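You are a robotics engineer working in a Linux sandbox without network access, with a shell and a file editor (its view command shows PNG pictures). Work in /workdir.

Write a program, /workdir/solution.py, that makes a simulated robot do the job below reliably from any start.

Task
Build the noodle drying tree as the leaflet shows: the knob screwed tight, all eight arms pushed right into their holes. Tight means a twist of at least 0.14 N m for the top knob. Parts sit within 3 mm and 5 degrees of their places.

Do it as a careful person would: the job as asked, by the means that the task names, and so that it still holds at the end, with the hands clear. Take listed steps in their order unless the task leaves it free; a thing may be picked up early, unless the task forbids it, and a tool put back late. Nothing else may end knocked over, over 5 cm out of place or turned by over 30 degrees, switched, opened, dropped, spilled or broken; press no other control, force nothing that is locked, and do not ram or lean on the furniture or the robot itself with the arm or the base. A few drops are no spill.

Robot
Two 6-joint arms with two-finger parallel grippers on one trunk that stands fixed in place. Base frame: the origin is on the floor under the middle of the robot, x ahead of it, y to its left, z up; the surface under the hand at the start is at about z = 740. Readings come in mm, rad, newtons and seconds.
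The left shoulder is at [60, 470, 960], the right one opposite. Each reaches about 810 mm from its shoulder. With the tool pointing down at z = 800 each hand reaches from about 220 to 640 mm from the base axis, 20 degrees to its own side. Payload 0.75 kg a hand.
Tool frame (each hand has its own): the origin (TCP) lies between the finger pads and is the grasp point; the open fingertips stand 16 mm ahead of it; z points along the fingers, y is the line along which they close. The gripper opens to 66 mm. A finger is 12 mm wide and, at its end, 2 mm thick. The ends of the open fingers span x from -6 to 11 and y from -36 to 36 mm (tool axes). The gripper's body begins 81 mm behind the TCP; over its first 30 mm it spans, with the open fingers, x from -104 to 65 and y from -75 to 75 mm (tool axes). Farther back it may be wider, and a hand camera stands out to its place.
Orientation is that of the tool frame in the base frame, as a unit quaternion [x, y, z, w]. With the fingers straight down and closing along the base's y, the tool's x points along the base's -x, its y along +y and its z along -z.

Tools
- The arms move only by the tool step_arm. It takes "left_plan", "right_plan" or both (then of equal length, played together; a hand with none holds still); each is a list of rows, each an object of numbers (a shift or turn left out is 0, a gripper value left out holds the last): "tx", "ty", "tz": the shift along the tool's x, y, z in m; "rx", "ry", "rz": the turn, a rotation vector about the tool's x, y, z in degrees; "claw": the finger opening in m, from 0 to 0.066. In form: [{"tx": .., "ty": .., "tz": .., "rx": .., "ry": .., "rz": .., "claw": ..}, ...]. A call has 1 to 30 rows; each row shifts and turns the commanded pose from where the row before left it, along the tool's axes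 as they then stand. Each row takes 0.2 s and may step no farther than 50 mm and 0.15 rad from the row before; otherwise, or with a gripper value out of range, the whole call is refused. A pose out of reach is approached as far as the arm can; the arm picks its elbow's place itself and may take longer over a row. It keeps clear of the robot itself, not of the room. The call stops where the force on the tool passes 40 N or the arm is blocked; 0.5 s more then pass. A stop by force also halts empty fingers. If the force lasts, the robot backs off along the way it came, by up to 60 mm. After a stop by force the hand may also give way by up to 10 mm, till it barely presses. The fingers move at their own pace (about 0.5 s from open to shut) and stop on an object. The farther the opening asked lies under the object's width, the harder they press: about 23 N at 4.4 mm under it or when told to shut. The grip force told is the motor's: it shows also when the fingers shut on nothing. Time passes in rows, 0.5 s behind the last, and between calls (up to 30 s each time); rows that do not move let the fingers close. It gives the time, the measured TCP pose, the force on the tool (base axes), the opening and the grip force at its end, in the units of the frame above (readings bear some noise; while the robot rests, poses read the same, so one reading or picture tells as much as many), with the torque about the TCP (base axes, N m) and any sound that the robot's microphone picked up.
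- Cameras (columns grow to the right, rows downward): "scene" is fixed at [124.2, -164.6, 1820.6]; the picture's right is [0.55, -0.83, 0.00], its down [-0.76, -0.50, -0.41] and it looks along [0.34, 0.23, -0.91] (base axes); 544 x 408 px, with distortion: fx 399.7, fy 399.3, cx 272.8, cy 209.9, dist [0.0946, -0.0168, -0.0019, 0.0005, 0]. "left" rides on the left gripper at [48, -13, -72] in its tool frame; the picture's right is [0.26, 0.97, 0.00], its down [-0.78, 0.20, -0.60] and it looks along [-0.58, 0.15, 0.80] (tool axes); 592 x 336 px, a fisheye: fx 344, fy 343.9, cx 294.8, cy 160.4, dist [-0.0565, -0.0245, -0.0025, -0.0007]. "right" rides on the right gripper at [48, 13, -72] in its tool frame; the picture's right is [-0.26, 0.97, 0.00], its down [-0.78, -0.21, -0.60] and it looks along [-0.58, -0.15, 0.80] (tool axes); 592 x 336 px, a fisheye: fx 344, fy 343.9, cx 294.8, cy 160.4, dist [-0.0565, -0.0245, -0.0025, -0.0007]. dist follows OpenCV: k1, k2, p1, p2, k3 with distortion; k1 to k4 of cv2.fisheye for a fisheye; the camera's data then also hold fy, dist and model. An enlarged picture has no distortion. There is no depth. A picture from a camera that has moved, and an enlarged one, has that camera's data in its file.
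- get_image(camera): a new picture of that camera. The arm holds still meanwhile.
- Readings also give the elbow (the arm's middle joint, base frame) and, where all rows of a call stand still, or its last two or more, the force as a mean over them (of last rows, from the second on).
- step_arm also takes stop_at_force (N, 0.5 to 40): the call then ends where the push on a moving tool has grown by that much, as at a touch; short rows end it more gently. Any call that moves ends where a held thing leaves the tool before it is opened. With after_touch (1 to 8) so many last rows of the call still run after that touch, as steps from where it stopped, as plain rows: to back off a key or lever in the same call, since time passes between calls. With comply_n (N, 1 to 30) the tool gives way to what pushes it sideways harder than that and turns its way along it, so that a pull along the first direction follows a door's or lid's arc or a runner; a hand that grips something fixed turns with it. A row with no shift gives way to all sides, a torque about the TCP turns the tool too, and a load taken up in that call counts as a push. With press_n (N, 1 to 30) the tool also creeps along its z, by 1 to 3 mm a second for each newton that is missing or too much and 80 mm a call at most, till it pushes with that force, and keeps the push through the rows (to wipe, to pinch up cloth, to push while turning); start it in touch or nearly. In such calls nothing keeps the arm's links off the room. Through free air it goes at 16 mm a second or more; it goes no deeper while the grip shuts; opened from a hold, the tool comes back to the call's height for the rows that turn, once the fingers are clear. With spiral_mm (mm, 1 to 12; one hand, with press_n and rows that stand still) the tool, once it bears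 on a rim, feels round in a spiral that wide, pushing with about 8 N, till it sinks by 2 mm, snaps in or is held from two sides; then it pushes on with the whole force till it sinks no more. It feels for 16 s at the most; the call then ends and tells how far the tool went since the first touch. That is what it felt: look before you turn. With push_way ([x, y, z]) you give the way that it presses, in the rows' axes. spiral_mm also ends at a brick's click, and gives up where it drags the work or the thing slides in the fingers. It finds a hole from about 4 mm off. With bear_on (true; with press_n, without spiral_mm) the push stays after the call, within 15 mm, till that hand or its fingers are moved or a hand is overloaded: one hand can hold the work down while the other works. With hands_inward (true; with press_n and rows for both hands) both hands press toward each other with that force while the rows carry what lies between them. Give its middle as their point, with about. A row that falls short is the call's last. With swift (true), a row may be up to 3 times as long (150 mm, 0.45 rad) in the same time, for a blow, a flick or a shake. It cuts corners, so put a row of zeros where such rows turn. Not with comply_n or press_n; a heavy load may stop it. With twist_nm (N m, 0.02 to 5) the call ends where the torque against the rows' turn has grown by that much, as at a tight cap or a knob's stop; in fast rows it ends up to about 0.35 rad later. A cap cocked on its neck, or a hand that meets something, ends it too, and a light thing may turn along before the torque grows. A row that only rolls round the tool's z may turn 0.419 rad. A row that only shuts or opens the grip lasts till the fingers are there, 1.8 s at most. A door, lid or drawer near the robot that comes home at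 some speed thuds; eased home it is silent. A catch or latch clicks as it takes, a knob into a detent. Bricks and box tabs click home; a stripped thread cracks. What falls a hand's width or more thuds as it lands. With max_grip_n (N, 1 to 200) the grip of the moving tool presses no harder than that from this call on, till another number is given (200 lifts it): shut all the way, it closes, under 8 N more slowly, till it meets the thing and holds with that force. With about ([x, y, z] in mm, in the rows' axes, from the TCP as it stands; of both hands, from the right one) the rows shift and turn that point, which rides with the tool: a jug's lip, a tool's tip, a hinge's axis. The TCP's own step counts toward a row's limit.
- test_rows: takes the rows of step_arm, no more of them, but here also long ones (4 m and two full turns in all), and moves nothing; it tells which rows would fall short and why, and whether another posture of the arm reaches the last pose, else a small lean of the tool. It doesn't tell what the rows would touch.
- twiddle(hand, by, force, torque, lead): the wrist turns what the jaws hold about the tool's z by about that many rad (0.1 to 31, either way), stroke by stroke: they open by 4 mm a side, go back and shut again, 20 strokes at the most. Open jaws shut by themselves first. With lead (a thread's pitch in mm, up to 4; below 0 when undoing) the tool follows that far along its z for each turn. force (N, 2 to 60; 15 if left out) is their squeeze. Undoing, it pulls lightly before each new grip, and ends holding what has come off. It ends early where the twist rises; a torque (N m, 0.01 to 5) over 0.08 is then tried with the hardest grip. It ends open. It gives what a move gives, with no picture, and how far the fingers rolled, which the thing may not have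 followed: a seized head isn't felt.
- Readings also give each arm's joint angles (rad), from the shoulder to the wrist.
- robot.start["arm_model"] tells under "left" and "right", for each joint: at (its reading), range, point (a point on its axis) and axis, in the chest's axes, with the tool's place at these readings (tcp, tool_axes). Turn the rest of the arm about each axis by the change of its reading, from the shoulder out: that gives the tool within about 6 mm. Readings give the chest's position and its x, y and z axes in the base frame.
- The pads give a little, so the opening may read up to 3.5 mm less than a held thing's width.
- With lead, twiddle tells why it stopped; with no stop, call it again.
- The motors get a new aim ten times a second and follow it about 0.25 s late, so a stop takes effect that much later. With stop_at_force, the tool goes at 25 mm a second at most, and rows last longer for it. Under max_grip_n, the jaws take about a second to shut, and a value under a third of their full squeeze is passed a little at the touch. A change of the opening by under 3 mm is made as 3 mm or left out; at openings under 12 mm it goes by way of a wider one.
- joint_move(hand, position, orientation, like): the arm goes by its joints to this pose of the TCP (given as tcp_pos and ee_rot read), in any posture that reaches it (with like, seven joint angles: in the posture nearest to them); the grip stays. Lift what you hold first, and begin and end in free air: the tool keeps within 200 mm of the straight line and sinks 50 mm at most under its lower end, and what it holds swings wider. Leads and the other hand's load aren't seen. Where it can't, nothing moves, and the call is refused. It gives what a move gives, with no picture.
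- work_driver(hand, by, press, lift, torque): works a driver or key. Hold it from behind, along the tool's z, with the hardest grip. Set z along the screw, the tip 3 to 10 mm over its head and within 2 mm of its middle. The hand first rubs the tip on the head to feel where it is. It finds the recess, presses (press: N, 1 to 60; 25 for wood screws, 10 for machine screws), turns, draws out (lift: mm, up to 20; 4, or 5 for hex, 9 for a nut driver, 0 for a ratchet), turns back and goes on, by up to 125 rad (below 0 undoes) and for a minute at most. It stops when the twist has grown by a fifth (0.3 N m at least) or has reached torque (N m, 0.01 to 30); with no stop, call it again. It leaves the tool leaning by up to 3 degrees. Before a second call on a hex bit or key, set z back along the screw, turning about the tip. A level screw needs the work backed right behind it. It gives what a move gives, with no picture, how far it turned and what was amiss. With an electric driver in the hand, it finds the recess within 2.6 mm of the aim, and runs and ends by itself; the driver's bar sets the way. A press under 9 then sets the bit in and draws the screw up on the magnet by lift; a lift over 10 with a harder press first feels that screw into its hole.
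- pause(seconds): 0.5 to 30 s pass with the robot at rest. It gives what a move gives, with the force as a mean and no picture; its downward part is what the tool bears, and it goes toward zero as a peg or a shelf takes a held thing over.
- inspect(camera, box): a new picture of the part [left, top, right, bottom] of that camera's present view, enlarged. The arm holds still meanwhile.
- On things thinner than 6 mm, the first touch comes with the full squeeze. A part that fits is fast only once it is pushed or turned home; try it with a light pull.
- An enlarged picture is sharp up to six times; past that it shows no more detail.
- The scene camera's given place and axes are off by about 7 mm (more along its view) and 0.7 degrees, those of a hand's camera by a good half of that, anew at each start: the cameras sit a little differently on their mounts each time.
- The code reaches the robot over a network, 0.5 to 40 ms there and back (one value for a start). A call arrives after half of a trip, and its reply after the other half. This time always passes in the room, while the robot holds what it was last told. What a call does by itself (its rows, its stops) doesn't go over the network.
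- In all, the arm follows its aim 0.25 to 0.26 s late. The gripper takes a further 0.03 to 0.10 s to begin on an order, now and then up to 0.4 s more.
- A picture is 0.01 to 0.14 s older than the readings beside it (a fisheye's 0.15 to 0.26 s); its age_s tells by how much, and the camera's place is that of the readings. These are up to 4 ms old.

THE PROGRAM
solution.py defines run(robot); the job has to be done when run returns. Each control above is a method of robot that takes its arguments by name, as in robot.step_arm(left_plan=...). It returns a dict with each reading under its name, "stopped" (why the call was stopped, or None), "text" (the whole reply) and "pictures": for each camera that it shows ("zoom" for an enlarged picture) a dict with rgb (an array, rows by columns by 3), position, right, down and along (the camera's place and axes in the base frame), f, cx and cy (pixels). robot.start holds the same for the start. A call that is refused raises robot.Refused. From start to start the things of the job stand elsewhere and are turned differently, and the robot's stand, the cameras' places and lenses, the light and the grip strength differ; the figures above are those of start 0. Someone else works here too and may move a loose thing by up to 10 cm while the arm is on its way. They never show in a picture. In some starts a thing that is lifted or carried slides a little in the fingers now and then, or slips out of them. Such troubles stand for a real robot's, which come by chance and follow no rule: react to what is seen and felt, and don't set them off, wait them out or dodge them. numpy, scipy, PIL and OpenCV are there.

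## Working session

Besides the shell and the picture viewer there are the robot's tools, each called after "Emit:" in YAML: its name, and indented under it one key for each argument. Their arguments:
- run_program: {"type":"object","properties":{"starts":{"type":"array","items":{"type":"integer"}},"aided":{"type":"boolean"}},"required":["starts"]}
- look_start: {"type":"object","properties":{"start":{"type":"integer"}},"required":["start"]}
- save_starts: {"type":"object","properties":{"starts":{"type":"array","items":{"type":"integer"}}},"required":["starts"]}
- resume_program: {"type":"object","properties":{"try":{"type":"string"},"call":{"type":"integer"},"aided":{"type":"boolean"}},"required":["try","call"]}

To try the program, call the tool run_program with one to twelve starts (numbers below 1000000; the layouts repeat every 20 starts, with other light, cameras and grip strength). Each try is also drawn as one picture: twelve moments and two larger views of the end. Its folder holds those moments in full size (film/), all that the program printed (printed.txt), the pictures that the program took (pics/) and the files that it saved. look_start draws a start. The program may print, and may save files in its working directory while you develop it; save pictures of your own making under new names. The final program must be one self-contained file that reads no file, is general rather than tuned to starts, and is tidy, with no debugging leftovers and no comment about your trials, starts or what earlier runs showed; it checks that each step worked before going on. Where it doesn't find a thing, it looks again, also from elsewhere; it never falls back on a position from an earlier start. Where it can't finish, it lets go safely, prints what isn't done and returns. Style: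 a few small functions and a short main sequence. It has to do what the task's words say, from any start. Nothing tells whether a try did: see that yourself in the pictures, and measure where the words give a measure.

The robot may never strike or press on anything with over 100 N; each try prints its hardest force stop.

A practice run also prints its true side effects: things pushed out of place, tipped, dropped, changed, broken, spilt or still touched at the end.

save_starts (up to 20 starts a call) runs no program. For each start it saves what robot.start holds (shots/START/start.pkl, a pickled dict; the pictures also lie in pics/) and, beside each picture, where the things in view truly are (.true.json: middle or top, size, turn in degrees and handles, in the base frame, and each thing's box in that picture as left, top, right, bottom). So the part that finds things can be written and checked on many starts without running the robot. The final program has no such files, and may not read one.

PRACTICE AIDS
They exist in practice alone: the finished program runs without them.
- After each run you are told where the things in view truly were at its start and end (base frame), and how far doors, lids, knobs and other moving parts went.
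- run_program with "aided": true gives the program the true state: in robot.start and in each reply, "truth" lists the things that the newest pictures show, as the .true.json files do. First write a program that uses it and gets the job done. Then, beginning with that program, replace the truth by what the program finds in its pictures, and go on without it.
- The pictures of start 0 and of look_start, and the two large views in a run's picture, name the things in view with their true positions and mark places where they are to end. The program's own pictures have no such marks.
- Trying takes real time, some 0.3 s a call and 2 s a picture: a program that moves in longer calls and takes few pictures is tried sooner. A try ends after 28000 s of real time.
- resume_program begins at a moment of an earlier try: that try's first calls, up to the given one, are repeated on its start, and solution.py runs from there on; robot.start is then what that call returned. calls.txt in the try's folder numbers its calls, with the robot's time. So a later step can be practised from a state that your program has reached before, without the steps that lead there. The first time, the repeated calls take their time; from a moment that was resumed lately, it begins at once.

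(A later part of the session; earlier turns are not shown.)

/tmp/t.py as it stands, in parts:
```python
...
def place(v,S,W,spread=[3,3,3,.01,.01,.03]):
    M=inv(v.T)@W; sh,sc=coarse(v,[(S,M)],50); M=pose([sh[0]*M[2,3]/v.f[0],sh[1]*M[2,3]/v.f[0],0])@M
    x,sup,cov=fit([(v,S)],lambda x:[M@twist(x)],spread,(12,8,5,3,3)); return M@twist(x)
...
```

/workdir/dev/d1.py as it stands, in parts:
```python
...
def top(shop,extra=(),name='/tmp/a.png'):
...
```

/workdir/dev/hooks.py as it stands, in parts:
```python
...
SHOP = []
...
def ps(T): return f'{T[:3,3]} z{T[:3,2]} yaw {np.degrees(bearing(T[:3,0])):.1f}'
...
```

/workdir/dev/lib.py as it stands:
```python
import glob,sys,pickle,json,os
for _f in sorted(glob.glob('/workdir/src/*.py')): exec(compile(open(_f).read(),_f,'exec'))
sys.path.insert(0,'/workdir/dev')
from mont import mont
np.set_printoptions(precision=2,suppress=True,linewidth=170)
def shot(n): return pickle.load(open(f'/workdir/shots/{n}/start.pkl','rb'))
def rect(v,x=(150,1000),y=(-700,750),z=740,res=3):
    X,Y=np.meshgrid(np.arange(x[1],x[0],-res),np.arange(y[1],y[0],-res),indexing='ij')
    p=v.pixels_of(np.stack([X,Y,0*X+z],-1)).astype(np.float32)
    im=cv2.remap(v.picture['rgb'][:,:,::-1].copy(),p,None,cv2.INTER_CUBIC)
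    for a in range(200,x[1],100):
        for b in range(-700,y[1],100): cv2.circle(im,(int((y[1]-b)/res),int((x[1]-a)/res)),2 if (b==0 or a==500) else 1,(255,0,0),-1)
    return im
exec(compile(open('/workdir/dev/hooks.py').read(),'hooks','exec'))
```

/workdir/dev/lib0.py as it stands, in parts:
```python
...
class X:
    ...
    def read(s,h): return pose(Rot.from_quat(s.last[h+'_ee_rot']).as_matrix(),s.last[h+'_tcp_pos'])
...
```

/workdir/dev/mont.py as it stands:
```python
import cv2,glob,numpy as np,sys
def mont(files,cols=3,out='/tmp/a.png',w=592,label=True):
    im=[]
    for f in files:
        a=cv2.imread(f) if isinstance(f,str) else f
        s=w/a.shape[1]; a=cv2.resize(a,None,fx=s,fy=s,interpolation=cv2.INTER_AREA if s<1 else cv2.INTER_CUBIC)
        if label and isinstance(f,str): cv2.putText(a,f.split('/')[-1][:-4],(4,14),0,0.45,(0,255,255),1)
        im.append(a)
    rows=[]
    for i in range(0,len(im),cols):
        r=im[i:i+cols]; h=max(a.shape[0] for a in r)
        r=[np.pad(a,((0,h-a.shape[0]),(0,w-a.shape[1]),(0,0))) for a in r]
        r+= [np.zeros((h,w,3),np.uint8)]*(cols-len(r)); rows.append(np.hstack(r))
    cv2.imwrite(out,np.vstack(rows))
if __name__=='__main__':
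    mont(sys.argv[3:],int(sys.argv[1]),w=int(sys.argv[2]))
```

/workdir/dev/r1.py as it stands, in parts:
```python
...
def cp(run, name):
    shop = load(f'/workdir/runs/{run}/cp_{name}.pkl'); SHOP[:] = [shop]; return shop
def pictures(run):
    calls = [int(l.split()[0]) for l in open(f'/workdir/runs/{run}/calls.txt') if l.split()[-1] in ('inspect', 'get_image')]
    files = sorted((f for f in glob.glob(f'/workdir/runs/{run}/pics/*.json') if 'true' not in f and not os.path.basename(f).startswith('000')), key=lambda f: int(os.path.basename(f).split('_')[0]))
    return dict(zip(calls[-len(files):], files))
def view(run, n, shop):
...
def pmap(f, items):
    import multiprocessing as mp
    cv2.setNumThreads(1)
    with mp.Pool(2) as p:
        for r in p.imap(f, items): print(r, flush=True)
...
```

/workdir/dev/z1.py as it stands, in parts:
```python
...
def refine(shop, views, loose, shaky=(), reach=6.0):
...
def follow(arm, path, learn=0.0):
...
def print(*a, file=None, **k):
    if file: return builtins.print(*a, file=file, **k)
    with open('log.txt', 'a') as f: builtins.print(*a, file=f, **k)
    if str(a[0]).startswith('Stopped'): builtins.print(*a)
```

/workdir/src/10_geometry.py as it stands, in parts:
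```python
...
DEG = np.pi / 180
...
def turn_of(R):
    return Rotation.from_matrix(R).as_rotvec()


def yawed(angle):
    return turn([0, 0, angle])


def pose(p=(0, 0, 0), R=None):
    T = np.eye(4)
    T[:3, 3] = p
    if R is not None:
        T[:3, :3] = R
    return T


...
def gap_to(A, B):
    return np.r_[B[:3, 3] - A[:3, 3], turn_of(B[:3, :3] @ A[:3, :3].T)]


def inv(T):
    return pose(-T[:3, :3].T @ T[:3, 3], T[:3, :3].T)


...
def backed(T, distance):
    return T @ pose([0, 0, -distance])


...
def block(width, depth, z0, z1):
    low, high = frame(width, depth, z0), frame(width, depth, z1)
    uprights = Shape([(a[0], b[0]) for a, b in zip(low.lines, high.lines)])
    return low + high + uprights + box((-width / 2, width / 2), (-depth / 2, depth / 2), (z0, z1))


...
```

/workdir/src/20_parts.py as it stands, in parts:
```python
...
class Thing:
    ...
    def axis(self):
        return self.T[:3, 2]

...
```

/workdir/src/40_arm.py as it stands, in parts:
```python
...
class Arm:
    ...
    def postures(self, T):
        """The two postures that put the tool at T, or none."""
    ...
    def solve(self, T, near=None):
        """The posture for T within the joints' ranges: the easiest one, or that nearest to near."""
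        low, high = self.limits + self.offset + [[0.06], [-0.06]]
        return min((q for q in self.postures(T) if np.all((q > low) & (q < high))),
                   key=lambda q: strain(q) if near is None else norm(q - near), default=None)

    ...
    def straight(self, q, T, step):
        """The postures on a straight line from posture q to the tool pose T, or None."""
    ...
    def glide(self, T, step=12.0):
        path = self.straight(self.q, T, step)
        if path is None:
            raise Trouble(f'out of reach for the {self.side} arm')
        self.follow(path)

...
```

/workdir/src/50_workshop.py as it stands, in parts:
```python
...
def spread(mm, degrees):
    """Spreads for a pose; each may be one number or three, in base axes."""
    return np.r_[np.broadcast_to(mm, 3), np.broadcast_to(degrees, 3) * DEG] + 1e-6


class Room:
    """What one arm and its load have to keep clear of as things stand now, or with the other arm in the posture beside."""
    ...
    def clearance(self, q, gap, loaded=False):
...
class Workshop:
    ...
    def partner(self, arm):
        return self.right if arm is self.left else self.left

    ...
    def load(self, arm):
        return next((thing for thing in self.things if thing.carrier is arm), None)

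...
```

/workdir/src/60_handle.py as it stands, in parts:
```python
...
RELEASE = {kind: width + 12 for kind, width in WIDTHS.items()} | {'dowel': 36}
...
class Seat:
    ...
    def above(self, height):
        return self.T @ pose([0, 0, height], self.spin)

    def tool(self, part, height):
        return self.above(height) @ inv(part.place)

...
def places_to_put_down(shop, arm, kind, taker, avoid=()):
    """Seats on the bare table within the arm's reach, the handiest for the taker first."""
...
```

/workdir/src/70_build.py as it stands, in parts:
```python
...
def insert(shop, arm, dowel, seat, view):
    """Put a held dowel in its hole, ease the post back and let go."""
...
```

```bash
cd /workdir; cut -c1-210 runs/050_start23/log.txt | head -48; cat dev/r1.py; cat dev/d1.py
```

```text
[78 t128 c6] sweep [475.36 360.66 744.  ]
survey [('parts board', [430.0, 361.0, 744.0]), ('dowel board', [415.0, -192.0, 744.0]), ('base', [438.0, 77.0, 756.0]), ('post', [433.0, 476.0, 766.0]), ('red hub', [329.0, 244.0, 760.0]), ('dark hub', [327.0,
CHECKPOINT 1 at call 105 t=174 cpu=30
       fit locate post 0.90 d [ 0.4   0.54 -0.13] [-0.05  0.03  0.05]
[109 t201 c30] locate post [433.75 476.14 765.99] z[ 1. -0. -0.] yaw 89.7  | TRUE post [437.0, 475.0, 765.0] y-90.0 t90 [758.0, 772.0]
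[109 t201 c30] take post left lean 68 h -39 open 30 at [433.75 476.14 765.99]
       fit take post 0.78 d [ 0.15  0.19 -0.35] [-0.21 -0.03 -0.06]
     gap 13.0 miss [-0.06  0.   -0.78] [-0.07 -0.61  0.21]
       fit sight base 0.72 d [-1.42  0.65  1.14] [-0.   -0.    0.29] | post 0.48 d [-3.75  1.25  0.04] [-0.69 -0.05  3.27]
Trying again: the post did not go in.
     at counted>mount>seat_part>enter>back_out
       fit locate_base base 0.63 d [ 0.45 -0.93 -0.57] [-0.04 -0.23 -0.15]
[158 t288 c32] base [437.4   76.32 756.39] z[-0.  0.  1.] yaw 81.9  | TRUE base [444.0, 77.0, 756.0] y-98.0 t0 [740.0, 772.0]
       fit sight base 0.74 d [-1.08  1.01 -0.01] [0.   0.   0.14] | post 0.47 d [-2.67  0.45 -0.8 ] [-0.68 -3.31  0.55]
Trying again: the post did not go in.
     at counted>mount>seat_part>enter>back_out
       fit locate_base base 0.61 d [ 1.17 -0.67 -0.24] [ 0.06 -0.3  -0.2 ]
[194 t356 c34] base [437.49  76.67 756.15] z[-0. -0.  1.] yaw 81.8  | TRUE base [444.0, 77.0, 756.0] y-98.0 t0 [740.0, 772.0]
       fit sight base 0.75 d [-0.89  0.3   0.95] [-0.    0.    0.16] | post 0.42 d [ 1.65 -0.68  1.14] [0.63 2.99 0.38]
Trying again: the post did not go in.
     at counted>mount>seat_part>enter>back_out
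       fit locate_base base 0.60 d [ 0.62 -0.43 -0.5 ] [-0.03 -0.19 -0.12]
[231 t426 c35] base [437.21  76.54 756.6 ] z[-0.  0.  1.] yaw 81.9  | TRUE base [444.0, 77.0, 756.0] y-98.0 t0 [740.0, 772.0]
[231 t426 c35] put down post
Trying again: no place to put the post down.
     at counted>mount>give_up_grip>set_aside>put_down
       fit locate_base base 0.62 d [ 0.19  0.23 -0.21] [ 0.07 -0.29 -0.01]
[235 t429 c36] base [437.4   76.78 756.39] z[-0. -0.  1.] yaw 81.9  | TRUE base [444.0, 77.0, 756.0] y-98.0 t0 [740.0, 772.0]
[235 t429 c36] put down post
Trying again: no place to put the post down.
     at counted>mount>give_up_grip>set_aside>put_down
       fit locate_base base 0.62 d [ 0.15  0.03 -0.24] [ 0.04 -0.3  -0.02]
[239 t433 c36] base [437.54  76.81 756.15] z[-0. -0.  1.] yaw 81.8  | TRUE base [444.0, 77.0, 756.0] y-98.0 t0 [740.0, 772.0]
[239 t433 c36] put down post
Trying again: no place to put the post down.
     at counted>mount>give_up_grip>set_aside>put_down
       fit locate_base base 0.62 d [ 0.23  0.06 -0.13] [ 0.1  -0.33  0.01]
[243 t436 c36] base [437.78  76.87 756.02] z[-0. -0.  1.] yaw 81.8  | TRUE base [444.0, 77.0, 756.0] y-98.0 t0 [740.0, 772.0]
[243 t436 c36] put down post
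Trying again: no place to put the post down.
     at counted>mount>give_up_grip>set_aside>put_down
       fit locate_base base 0.63 d [-0.01 -0.   -0.07] [ 0.09 -0.35  0.01]
[247 t440 c37] base [437.76  76.87 755.95] z[-0. -0.  1.] yaw 81.9  | TRUE base [444.0, 77.0, 756.0] y-98.0 t0 [740.0, 772.0]
[247 t440 c37] put down post
Trying again: no place to put the post down.
     at counted>mount>give_up_grip>set_aside>put_down
       fit locate_base base 0.62 d [-0.25 -0.09 -0.01] [ 0.09 -0.41 -0.01]
[251 t443 c37] base [437.51  76.78 755.94] z[-0. -0.  1.] yaw 81.8  | TRUE base [444.0, 77.0, 756.0] y-98.0 t0 [740.0, 772.0]
# helpers for looking at a finished run
exec(open('/workdir/dev/lib.py').read())
from PIL import Image
def cp(run, name):
    shop = load(f'/workdir/runs/{run}/cp_{name}.pkl'); SHOP[:] = [shop]; return shop
def pictures(run):
    calls = [int(l.split()[0]) for l in open(f'/workdir/runs/{run}/calls.txt') if l.split()[-1] in ('inspect', 'get_image')]
    files = sorted((f for f in glob.glob(f'/workdir/runs/{run}/pics/*.json') if 'true' not in f and not os.path.basename(f).startswith('000')), key=lambda f: int(os.path.basename(f).split('_')[0]))
    return dict(zip(calls[-len(files):], files))
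def view(run, n, shop):
    f = pictures(run)[n]; pic = json.load(open(f)); pic['rgb'] = np.array(Image.open(f[:-4] + 'png').convert('RGB')); v = View(pic)
    meta = f'/workdir/runs/{run}/views/{n:04d}.pkl'
    if os.path.exists(meta):
        m = load(meta); v.arm = getattr(shop, m['side']); v.angles, v.gap, v.beside = m['angles'], m['gap'], m['beside']; v.then = m['things']
    else:
        L = []
        with open(f'/workdir/runs/{run}/leads.pkl', 'rb') as fh:
            try:
                while True: L.append(pickle.load(fh))
            except EOFError: pass
        last = [l for l in L if l['n'] < n][-1]; a = v.arm = getattr(shop, last['side'])
        v.angles = min(a.postures(a.mount @ pose(-a.shoulder) @ v.told @ inv(a.told_camera)), key=lambda q: norm(q - last['q'])); v.gap = 25; v.beside = []
    v.poses = {t: t.T @ inv(t.place) for t in shop.things}
    return placed(v)
def pmap(f, items):
    import multiprocessing as mp
    cv2.setNumThreads(1)
    with mp.Pool(2) as p:
        for r in p.imap(f, items): print(r, flush=True)
def up(im, k=1): return cv2.resize(np.ascontiguousarray(im.transpose(1,0,2)[::-1,::-1]),None,fx=k,fy=k,interpolation=cv2.INTER_CUBIC)
def planim(P): return up((cv2.cvtColor(P.colours/LAB_WEIGHTS,cv2.COLOR_Lab2BGR)*255).astype(np.uint8))
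def grey(m): return up(np.repeat(np.uint8(np.clip(m,0,1)*255)[...,None],3,2))
exec(open('/workdir/dev/dry.py').read().split("if __name__")[0])
def why(shop, arm, part, seat, grips, top=12):
    rows=[]; room=Room(shop,arm,[part],None if part.carrier is shop.partner(arm) else shop.partner(arm).rest); later=Room(shop,arm,[part],standing_by(shop,shop.partner(arm),seat)); n=0
    for lean,height,depth in itertools.product(*grips):
        for azimuth in range(0,360,90 if part.kind=='post' else 15):
            grip = pose([0, 0, height], pointing(azimuth * DEG, lean * DEG)) @ pose([-4.5 * (lean != 0), 0, -depth])
            for f,side in enumerate((np.eye(4), FLIP)[:1 if part.kind in ('post', 'knob') or seat.engages(part) else 2]):
                T=part.T@side@grip
                if T[2,2]>-0.15: continue
                q=arm.solve(T); n+=1
                if q is None: continue
                op=min(WIDTHS[part.kind]+9,66); c=room.clearance(q,op)
                path=arm.straight(q,backed(T,55),14); pc=min(room.clearance(p,op) for p in path) if path else -99
                rows.append((min(c,pc),lean,height,depth,azimuth,f,c,pc,grip))
    print(arm.side,part.kind,part.at,'options',n,'reachable',len(rows))
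    for r in sorted(rows,key=lambda r:-r[0])[:top]:
        P=seat.postures(arm,r[-1]); cl=[]
        for _,seat.spin,q in P[:4]:
            path=arm.straight(q,seat.above(0)@r[-1],25); cl.append(round(float(min(later.clearance(p,WIDTHS[part.kind]+6) for p in [q]+path)),1) if path else None)
        print('   lean %d h %.0f d %.0f az %d flip %d clear %.1f path %.1f'%r[1:-1],'seatings',len(P),cl)
def state(n):
    shop=load(f'/tmp/dry{n}.pkl'); SHOP[:]=[shop]; return shop
def blockers(shop,arm,q,gap,without=()):
    out=[]
    for nm,(shape,T) in zip(('f+','f-','palm','forearm'),arm.body(q,gap)):
        for t in shop.things:
            if t in without: continue
            d=shape.distance(apply(inv(T)@t.T,t.shape.skin))
            if d<5: out.append((nm,t.kind,round(float(d),1)))
        for k,(s,N) in enumerate(shop.keep_out):
            d=min(shape.distance(apply(inv(T)@N,s.skin)),s.distance(apply(inv(N)@T,shape.corners)))
            if d<5: out.append((nm,f'keep{k}',round(float(d),1)))
    return out
def top(shop,extra=(),name='/tmp/a.png'):
    im=np.full((800,1300,3),255,np.uint8)
    def px(p): return np.int32(np.c_[650-p[:,1],850-p[:,0]])
    for s,T,c in [(t.shape,t.T,(0,0,200) if t.kind in KIT else (120,120,120)) for t in shop.things]+[(s,T,(200,150,0)) for s,T in shop.keep_out]+[(s,T,(0,150,0)) for s,T in extra]:
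        for so in s.solids: cv2.polylines(im,[cv2.convexHull(px(apply(T,so.corners)))],True,c,1,cv2.LINE_AA)
    cv2.line(im,(0,int(850-shop.table_edge)),(1300,int(850-shop.table_edge)),(0,0,0))
    for a in shop.left,shop.right: cv2.circle(im,tuple(px(a.shoulder[None])[0]),6,(0,0,0),-1)
    cv2.imwrite(name,im); return im
```

```bash
cd /workdir; cat dev/lib.py; ls runs/050_start23/dbg | head -12; ls runs/050_start23/cp_* | head; python3 dev/mont.py 3 480 $(ls runs/050_start23/dbg/*sight* | head -6)
```

```text
import glob,sys,pickle,json,os
for _f in sorted(glob.glob('/workdir/src/*.py')): exec(compile(open(_f).read(),_f,'exec'))
sys.path.insert(0,'/workdir/dev')
from mont import mont
np.set_printoptions(precision=2,suppress=True,linewidth=170)
def shot(n): return pickle.load(open(f'/workdir/shots/{n}/start.pkl','rb'))
def rect(v,x=(150,1000),y=(-700,750),z=740,res=3):
    X,Y=np.meshgrid(np.arange(x[1],x[0],-res),np.arange(y[1],y[0],-res),indexing='ij')
    p=v.pixels_of(np.stack([X,Y,0*X+z],-1)).astype(np.float32)
    im=cv2.remap(v.picture['rgb'][:,:,::-1].copy(),p,None,cv2.INTER_CUBIC)
    for a in range(200,x[1],100):
        for b in range(-700,y[1],100): cv2.circle(im,(int((y[1]-b)/res),int((x[1]-a)/res)),2 if (b==0 or a==500) else 1,(255,0,0),-1)
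    return im
exec(compile(open('/workdir/dev/hooks.py').read(),'hooks','exec'))
0109_0_locate.jpg
0114_0_take.jpg
0141_0_sight.jpg
0141_1_sight.jpg
0141_2_sight.jpg
0158_0_locate_base.jpg
0178_0_sight.jpg
0178_1_sight.jpg
0178_2_sight.jpg
0194_0_locate_base.jpg
0214_0_sight.jpg
0214_1_sight.jpg
runs/050_start23/cp_1.pkl
runs/050_start23/cp_c0.pkl
runs/050_start23/cp_c105.pkl
runs/050_start23/cp_c123.pkl
runs/050_start23/cp_c158.pkl
runs/050_start23/cp_c194.pkl
runs/050_start23/cp_c231.pkl
runs/050_start23/cp_c235.pkl
runs/050_start23/cp_c239.pkl
runs/050_start23/cp_c243.pkl
```

View /tmp/a.png

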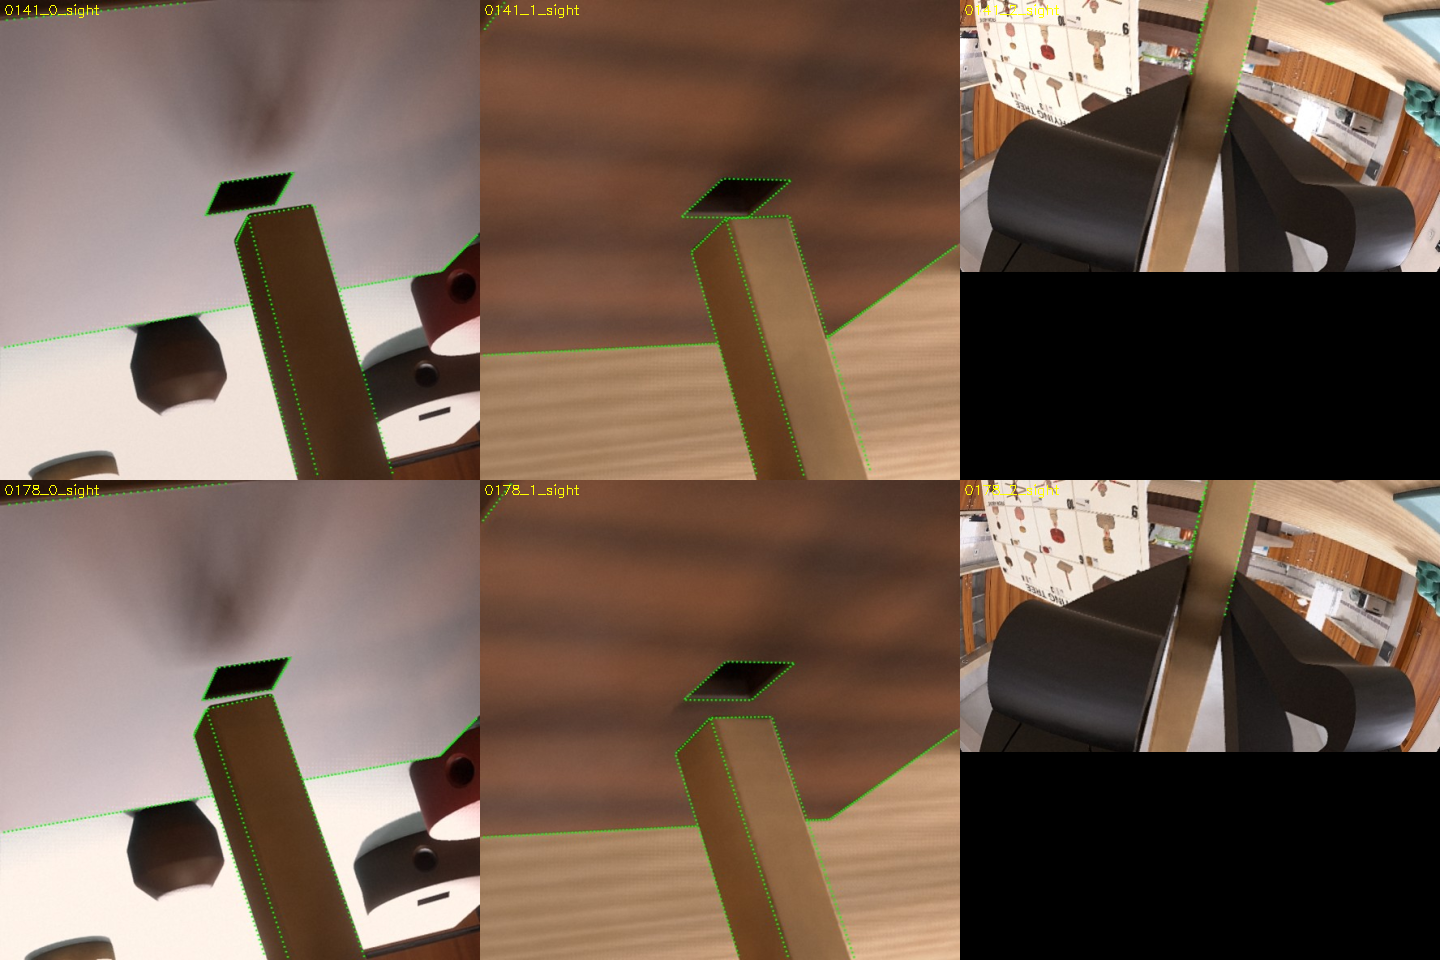

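```bash
cd /workdir; cat > /tmp/v.py <<'EOF'
exec(open('/workdir/dev/r1.py').read())
run='050_start23'
P=pictures(run); print([n for n in P if 123<n<145])
shop=cp(run,'c123'); post=shop['post']; print(ps(post.place), np.degrees(turn_of(post.place[:3,:3])))
ims=[]
for k in (0,1):
    im=cv2.imread(f'runs/{run}/dbg/0141_{k}_sight.jpg'); print(im.shape); h,w=im.shape[:2]
    ims.append(cv2.resize(im[int(h*.33):,int(w*.35):int(w*.9)],None,fx=1.4,fy=1.4,interpolation=cv2.INTER_CUBIC))
cv2.imwrite('/tmp/a.png',np.hstack(ims))
EOF
python3 /tmp/v.py; sed -n 1,400p runs/050_start23/moves.txt | awk '$1>=141 && $1<=156' | cut -c1-200
```

```text
[135, 139, 141]
[-38.09   0.    -8.45] z[-0.93  0.   -0.36] yaw 180.0 [  -0.16 -111.39   -0.21]
(592, 592, 3)
(592, 592, 3)
142 l enter>close_in>settle len 3.0 miss [ 0.  -1.6  0.2] 0.3 dq [ 0.08  0.07 -0.4   0.51  0.18 -0.27] F [  5.5 -10.4 -10.1] gap 13.0
143 l enter>close_in>settle len 1.2 miss [-0.2  0.4 -0.5] 0.4 dq [-0.01 -0.04 -0.03  0.39  0.16 -0.03] F [ 0.  -0.2 -3.1] gap 13.0
144 l seat_part>enter>glide len 1.5 miss [ 0.5  0.3 -0.3] 0.2 dq [-0.08  0.07  0.05 -0.31 -0.04  0.14] F [ 1.8 -3.2  4.9] gap 13.0
145 l enter>close_in>settle len 1.4 miss [0.4 1.  0.4] 0.3 dq [-0.03 -0.02  0.09 -0.07 -0.25 -0.09] F [-2.   2.9 -1.6] gap 13.0
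146 l enter>close_in>settle len 1.1 miss [-0.2  0.  -0.3] 0.3 dq [ 0.01 -0.03  0.01  0.14  0.13  0.16] F [-0.3 -0.4 -3.6] gap 13.0
147 l enter>close_in>settle len 7.2 miss [ 0.4 -0.1  1.4] 0.1 dq [-0.07 -0.2   0.04 -0.08  0.14 -0.12] F [-1.9  5.5  6.1] gap 13.0
148 l seat_part>enter>glide len 7.1 miss [ 1.8 -1.   6.7] 0.8 dq [-0.05 -0.53 -0.18 -0.05 -0.34 -0.14] F [-6.5 10.6 12.4] gap 13.0
149 l seat_part>enter>wiggle len 8.0 miss [ 2.6 -0.3  6.4] 0.9 dq [-0.23 -0.55 -0.04 -0.44 -0.21  0.35] F [-0.6  4.9  7. ] gap 13.0
150 l enter>back_out>glide len 11.9 miss [ -2.4   2.5 -10.4] 1.2 dq [-0.04  0.75  0.46 -0.09  0.54  1.25] F [  8.6 -14.  -18.6] gap 13.0
152 l locate_base>park>travel len 106.5 miss [-0.9  0.  -3.7] 0.2 dq [ 0.11  0.32  0.21 -0.72 -0.31  0.86] F [ 0.  -3.4 -6.5] gap 13.0
154 l locate_base>park>travel len 349.4 miss [ 1.1 -1.5 -0.9] 0.4 dq [ 0.45  0.37 -0.24 -0.36  0.11  0.56] F [ 5.3 -0.5 -3.7] gap 13.0
156 r locate_base>watch>travel len 134.7 miss [ 1.5 -0.1 -0.7] 0.2 dq [ 0.13  0.27 -0.34  0.02  0.12 -0.03] F [-11.6 -16.2  -3.4] gap 65.9
```

View /tmp/a.png

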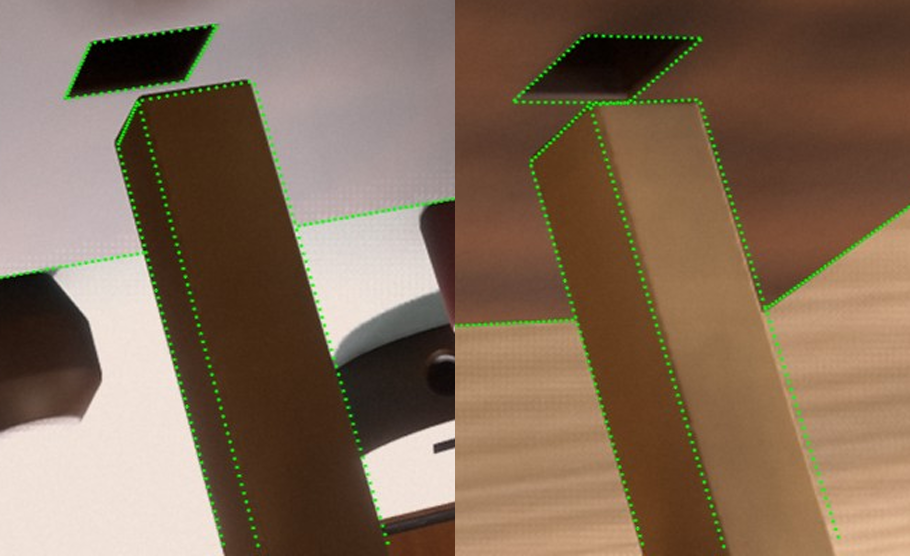

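```bash
cd /workdir; grep -h "fit sight.*post" runs/04[2-9]_*/log.txt runs/050_*/log.txt | cut -c1-160; cat > /tmp/v.py <<'EOF'
exec(open('/workdir/dev/r1.py').read())
run='050_start23'
def one(yaw):
    shop=cp(run,'c123'); post=shop['post']; base=shop['base']
    V=[view(run,n,shop) for n in (135,139,141)]
    Tp=[T for k,T in V[2].then if k=='post'][0]; Tt=Tp@inv(post.place)
    arm=post.carrier
    post.carrier=None; post.place=Tp@pose(R=yawed(yaw*DEG))
    f=shop.refine(V,{base:spread([3,3,2],[0,0,1]),post:spread(3,[3,3,0.01])},V[:2],6)
    return yaw, round(f[post],3), round(f[base],3), (inv(base.T)@backed(post.T,114.5))[:3,3], np.degrees(post.axis[:2])
pmap(one,[-4,-3,-2,-1,0,1,2,3,4,5,6])
EOF
python3 /tmp/v.py
```

```text
       fit sight base 0.86 d [-0.76  0.39  0.2 ] [ 0.   -0.    0.13] | post 0.62 d [-2.27  0.5  -1.32] [-0.17  0.35  0.8 ]
       fit sight base 0.76 d [ 0.29  2.81 -0.67] [-0.    0.   -0.61] | post 0.61 d [ 0.46  0.95 -0.45] [-0.28  0.04 -1.18]
       fit sight base 0.70 d [-0.83 -0.08  0.12] [0.   0.   0.11] | post 0.66 d [-0.63  0.53 -0.61] [-0.    0.14 -0.61]
       fit sight base 0.78 d [-0.1   0.39 -0.06] [-0.   -0.    0.35] | post 0.52 d [ 1.18  0.16 -1.39] [-0.19 -0.28 -1.69]
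       fit sight base 0.80 d [-0.37  0.83  0.99] [ 0.    0.   -0.05] | post 0.45 d [ 0.95 -2.95  0.41] [-0.08  0.22  0.21]
       fit sight base 0.72 d [-1.42  0.65  1.14] [-0.   -0.    0.29] | post 0.48 d [-3.75  1.25  0.04] [-0.69 -0.05  3.27]
       fit sight base 0.74 d [-1.08  1.01 -0.01] [0.   0.   0.14] | post 0.47 d [-2.67  0.45 -0.8 ] [-0.68 -3.31  0.55]
       fit sight base 0.75 d [-0.89  0.3   0.95] [-0.    0.    0.16] | post 0.42 d [ 1.65 -0.68  1.14] [0.63 2.99 0.38]
       fit sight base 0.72 d [-2.32 -0.17 -0.22] [0.   0.   0.13] | post 0.49 d [-1.1   0.32  0.17] [-0.18 -0.21  1.02]
       fit sight base 0.70 d [-1.13  0.18  1.71] [ 0.   -0.   -0.16] | post 0.64 d [ 0.95 -0.01  1.16] [0.02 0.04 0.36]
       fit sight base 0.70 d [-1.42  0.8   0.93] [ 0.   -0.   -0.18] | post 0.61 d [ 1.46  1.82 -2.5 ] [-0.61  0.02  0.34]
       fit sight base 0.81 d [-0.94  1.5   0.74] [-0.    0.   -0.06] | post 0.60 d [0.82 1.35 0.6 ] [ 0.12 -0.09  0.97]
       fit sight base 0.80 d [-0.13 -0.92  0.01] [-0.    0.   -0.13] | post 0.56 d [ 0.14  0.07 -0.75] [ 0.21  0.1  -0.82]
       fit sight base 0.79 d [-0.11  0.76  0.56] [-0.    0.    0.34] | post 0.67 d [ 0.28  0.44 -0.27] [0.11 0.18 0.62]
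(-4, np.float64(0.414), np.float64(0.644), array([-2.85,  1.71, 24.34]), array([0.32, 0.28]))
(-3, np.float64(0.438), np.float64(0.633), array([-2.87,  1.81, 24.33]), array([0.28, 0.33]))
(-2, np.float64(0.433), np.float64(0.63), array([-2.77,  1.98, 24.38]), array([0.3 , 0.44]))
(-1, np.float64(0.467), np.float64(0.664), array([-2.66,  2.19, 24.25]), array([0.4, 0.5]))
(0, np.float64(0.456), np.float64(0.684), array([-2.83,  2.42, 24.23]), array([0.6 , 0.72]))
(1, np.float64(0.434), np.float64(0.699), array([-2.96,  2.44, 24.25]), array([0.41, 0.94]))
(2, np.float64(0.441), np.float64(0.709), array([-3.18,  2.31, 24.34]), array([0.22, 1.06]))
(3, np.float64(0.47), np.float64(0.715), array([-3.25,  2.21, 24.38]), array([0.08, 1.21]))
(4, np.float64(0.464), np.float64(0.715), array([-3.25,  2.17, 24.4 ]), array([-0.01,  1.25]))
(5, np.float64(0.377), np.float64(0.713), array([-3.33,  2.12, 24.45]), array([-0.08,  1.36]))
(6, np.float64(0.3), np.float64(0.711), array([-3.36,  2.22, 24.44]), array([0.28, 1.38]))
```

```bash
cd /workdir; cat > /tmp/v.py <<'EOF'
exec(open('/workdir/dev/r1.py').read())
import re
def one(run):
    n=int(sorted(glob.glob(f'runs/{run}/dbg/*_sight.jpg'))[0].split('/')[-1][:4])
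    P=[k for k in pictures(run) if k<=n][-3:]
    c=max(k for k in (int(re.findall(r'cp_c(\d+)',f)[0]) for f in glob.glob(f'runs/{run}/cp_c*.pkl')) if k<P[0])
    out=run
    for w in (14,13.7,13.4,13.1):
        shop=cp(run,f'c{c}'); post=shop['post']; base=shop['base']
        V=[view(run,k,shop) for k in P]
        Tp=[T for k,T in V[2].then if k=='post'][0]
        post.carrier=None; post.place=Tp; post.shape=block(w,w,-114.5,98.5)
        f=shop.refine(V,{base:spread([3,3,2],[0,0,1]),post:spread(3,3)},V[:2],6)
        out+=f' | w{w}: {f[post]:.2f} {f[base]:.2f} yaw {gap_to(Tp,post.T)[5]/DEG:5.2f}'
    return out
pmap(one,[f'050_start{s}' for s in (22,23,25,26,28,29,30,31)])
EOF
python3 /tmp/v.py
```

```text
050_start22 | w14: 0.38 0.82 yaw  0.15 | w13.7: 0.65 0.82 yaw -0.17 | w13.4: 0.54 0.81 yaw -0.89 | w13.1: 0.45 0.80 yaw -0.81
050_start23 | w14: 0.47 0.72 yaw  3.16 | w13.7: 0.54 0.67 yaw -1.43 | w13.4: 0.64 0.70 yaw -2.04 | w13.1: 0.45 0.70 yaw -2.56
050_start25 | w14: 0.44 0.71 yaw  1.18 | w13.7: 0.55 0.73 yaw -0.21 | w13.4: 0.63 0.73 yaw -2.09 | w13.1: 0.43 0.74 yaw -3.17
050_start26 | w14: 0.62 0.70 yaw  0.35 | w13.7: 0.66 0.71 yaw -0.51 | w13.4: 0.43 0.72 yaw -2.13 | w13.1: 0.40 0.70 yaw -3.63
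050_start28 | w14: 0.60 0.70 yaw  0.33 | w13.7: 0.56 0.71 yaw -0.02 | w13.4: 0.65 0.71 yaw -2.75 | w13.1: 0.52 0.71 yaw -3.29
050_start29 | w14: 0.56 0.82 yaw  1.07 | w13.7: 0.61 0.79 yaw -0.65 | w13.4: 0.50 0.79 yaw -1.59 | w13.1: 0.47 0.77 yaw -2.82
050_start30 | w14: 0.55 0.75 yaw -0.89 | w13.7: 0.64 0.71 yaw -1.02 | w13.4: 0.55 0.71 yaw -1.32 | w13.1: 0.39 0.71 yaw -1.86multiprocessing.pool.RemoteTraceback: 
"""
Traceback (most recent call last):
  File "/tmp/v.py", line 5, in one
    P=[k for k in pictures(run) if k<=n][-3:]
                  ~~~~~~~~^^^^^
  File "<string>", line 7, in pictures
FileNotFoundError: [Errno 2] No such file or directory: '/workdir/runs/050_start31/calls.txt'
"""

The above exception was the direct cause of the following exception:

Traceback (most recent call last):
  File "/tmp/v.py", line 16, in <module>
    pmap(one,[f'050_start{s}' for s in (22,23,25,26,28,29,30,31)])
    ~~~~^^^^^^^^^^^^^^^^^^^^^^^^^^^^^^^^^^^^^^^^^^^^^^^^^^^^^^^^^^
  File "<string>", line 29, in pmap
FileNotFoundError: [Errno 2] No such file or directory: '/workdir/runs/050_start31/calls.txt'
```

```bash
cd /workdir; cat > /tmp/ed.py <<'EOF'
import sys
sys.path.insert(0,'dev'); from sub import sub
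sub('20', "'post': block(14, 14, -114.5, 98.5)", "'post': block(13.75, 13.75, -114.5, 98.5)")
sub('70', "    play = spread(3, 0 if part.kind == 'knob' else 3)\n", "    play = spread(3, {'knob': 0, 'post': [3, 3, 0.6]}.get(part.kind, 3))\n")
sub('70', '''    """Push on toward that height in small circles."""
    T = seat.tool(part, height)
    path = [arm.solve(pose(seat.T[:3, :3] @ yawed(a) @ [1.5, 0, 0]) @ T, arm.q) for a in np.arange(13)]
    arm.follow([q for q in path if q is not None] + [arm.solve(T, arm.q)])
''', '''    """Push on toward that height in small circles, twisting to and fro."""
    circles = [pose(yawed(a) @ [1.5, 0, 0], yawed(2.5 * DEG * np.sin(a / 2))) for a in range(13)] + [np.eye(4)]
    path = [arm.solve(seat.above(height) @ circle @ inv(part.place), arm.q) for circle in circles]
    arm.follow([q for q in path if q is not None])
''')
sub('70', '''    arm.glide(seat.tool(part, seat.hover), 4)
    part.entered = False
''', '''    arm.glide(seat.tool(part, seat.hover + 4), 4)
    part.entered = False
''')
EOF
python3 /tmp/ed.py; cat > /tmp/v.py <<'EOF'
exec(open('/workdir/dev/d1.py').read())
def diag(run, c):
    shop=load(f'/workdir/runs/{run}/cp_{c}.pkl'); SHOP[:]=[shop]
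    arm=next(a for a in (shop.left,shop.right) if shop.load(a)); part=shop.load(arm)
    print(run, arm.side, part.kind, ps(part.place))
    seats=places_to_put_down(shop,arm,part.kind,arm); print(len(seats))
    room=Room(shop,arm,beside=shop.partner(arm).rest); grip=inv(part.place)
    for seat in seats[:12]+seats[-2:]:
        P=seat.postures(arm,grip); out=[]
        for _,seat.spin,q in P[:16]:
            down=arm.straight(q,seat.above(0)@grip,25); back=down and arm.straight(down[-1],backed(seat.above(0)@grip,45),25)
            out.append(None if not back else int(min(room.clearance(p,RELEASE[part.kind]) for p in [q]+down+back)))
        print(seat.T[:3,3],len(P),out)
    top(shop)
diag('050_start23','c231')
EOF
python3 /tmp/v.py; grep -n "put down\|Trying" runs/050_start25/log.txt | head -20
```

```text
050_start23 left post [-36.75   0.31 -13.22] z[-0.93  0.02 -0.37] yaw 168.8
9
72:Trying again: the knob is no longer where it was.
80:Trying again: the knob is no longer where it was.
88:Trying again: the knob is no longer where it was.
99:Trying again: the knob is not seen between the fingers.
201:Trying again: the dowel or the tree is not seen where it should be.
217:Trying again: the dowel did not go in.
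228:Trying again: the dowel did not go in.
239:Trying again: the dowel did not go in.
243:[1269 t2274 c133] put down dowel
244:Trying again: no place to put the dowel down.
248:[1273 t2277 c133] put down dowel
249:Trying again: no place to put the dowel down.
253:[1277 t2280 c134] put down dowel
254:Trying again: no place to put the dowel down.
258:[1281 t2284 c134] put down dowel
259:Trying again: no place to put the dowel down.
263:[1285 t2288 c134] put down dowel
264:Trying again: no place to put the dowel down.
268:[1289 t2291 c134] put down dowel
269:Trying again: no place to put the dowel down.Traceback (most recent call last):
  File "/tmp/v.py", line 15, in <module>
    diag('050_start23','c231')
    ~~~~^^^^^^^^^^^^^^^^^^^^^^
  File "/tmp/v.py", line 7, in diag
    room=Room(shop,arm,beside=shop.partner(arm).rest); grip=inv(part.place)
  File "/workdir/src/50_workshop.py", line 22, in __init__
    self.load = [(t.shape, inv(arm.T) @ t.T) for t in shop.things if t.rides_on(arm)]
                               ^^^^^
  File "/workdir/src/40_arm.py", line 65, in T
    return self.forward(self.q)
                        ^^^^^^
  File "<string>", line 8, in <lambda>
AttributeError: 'Arm' object has no attribute '_q'. Did you mean: 'q'?
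```

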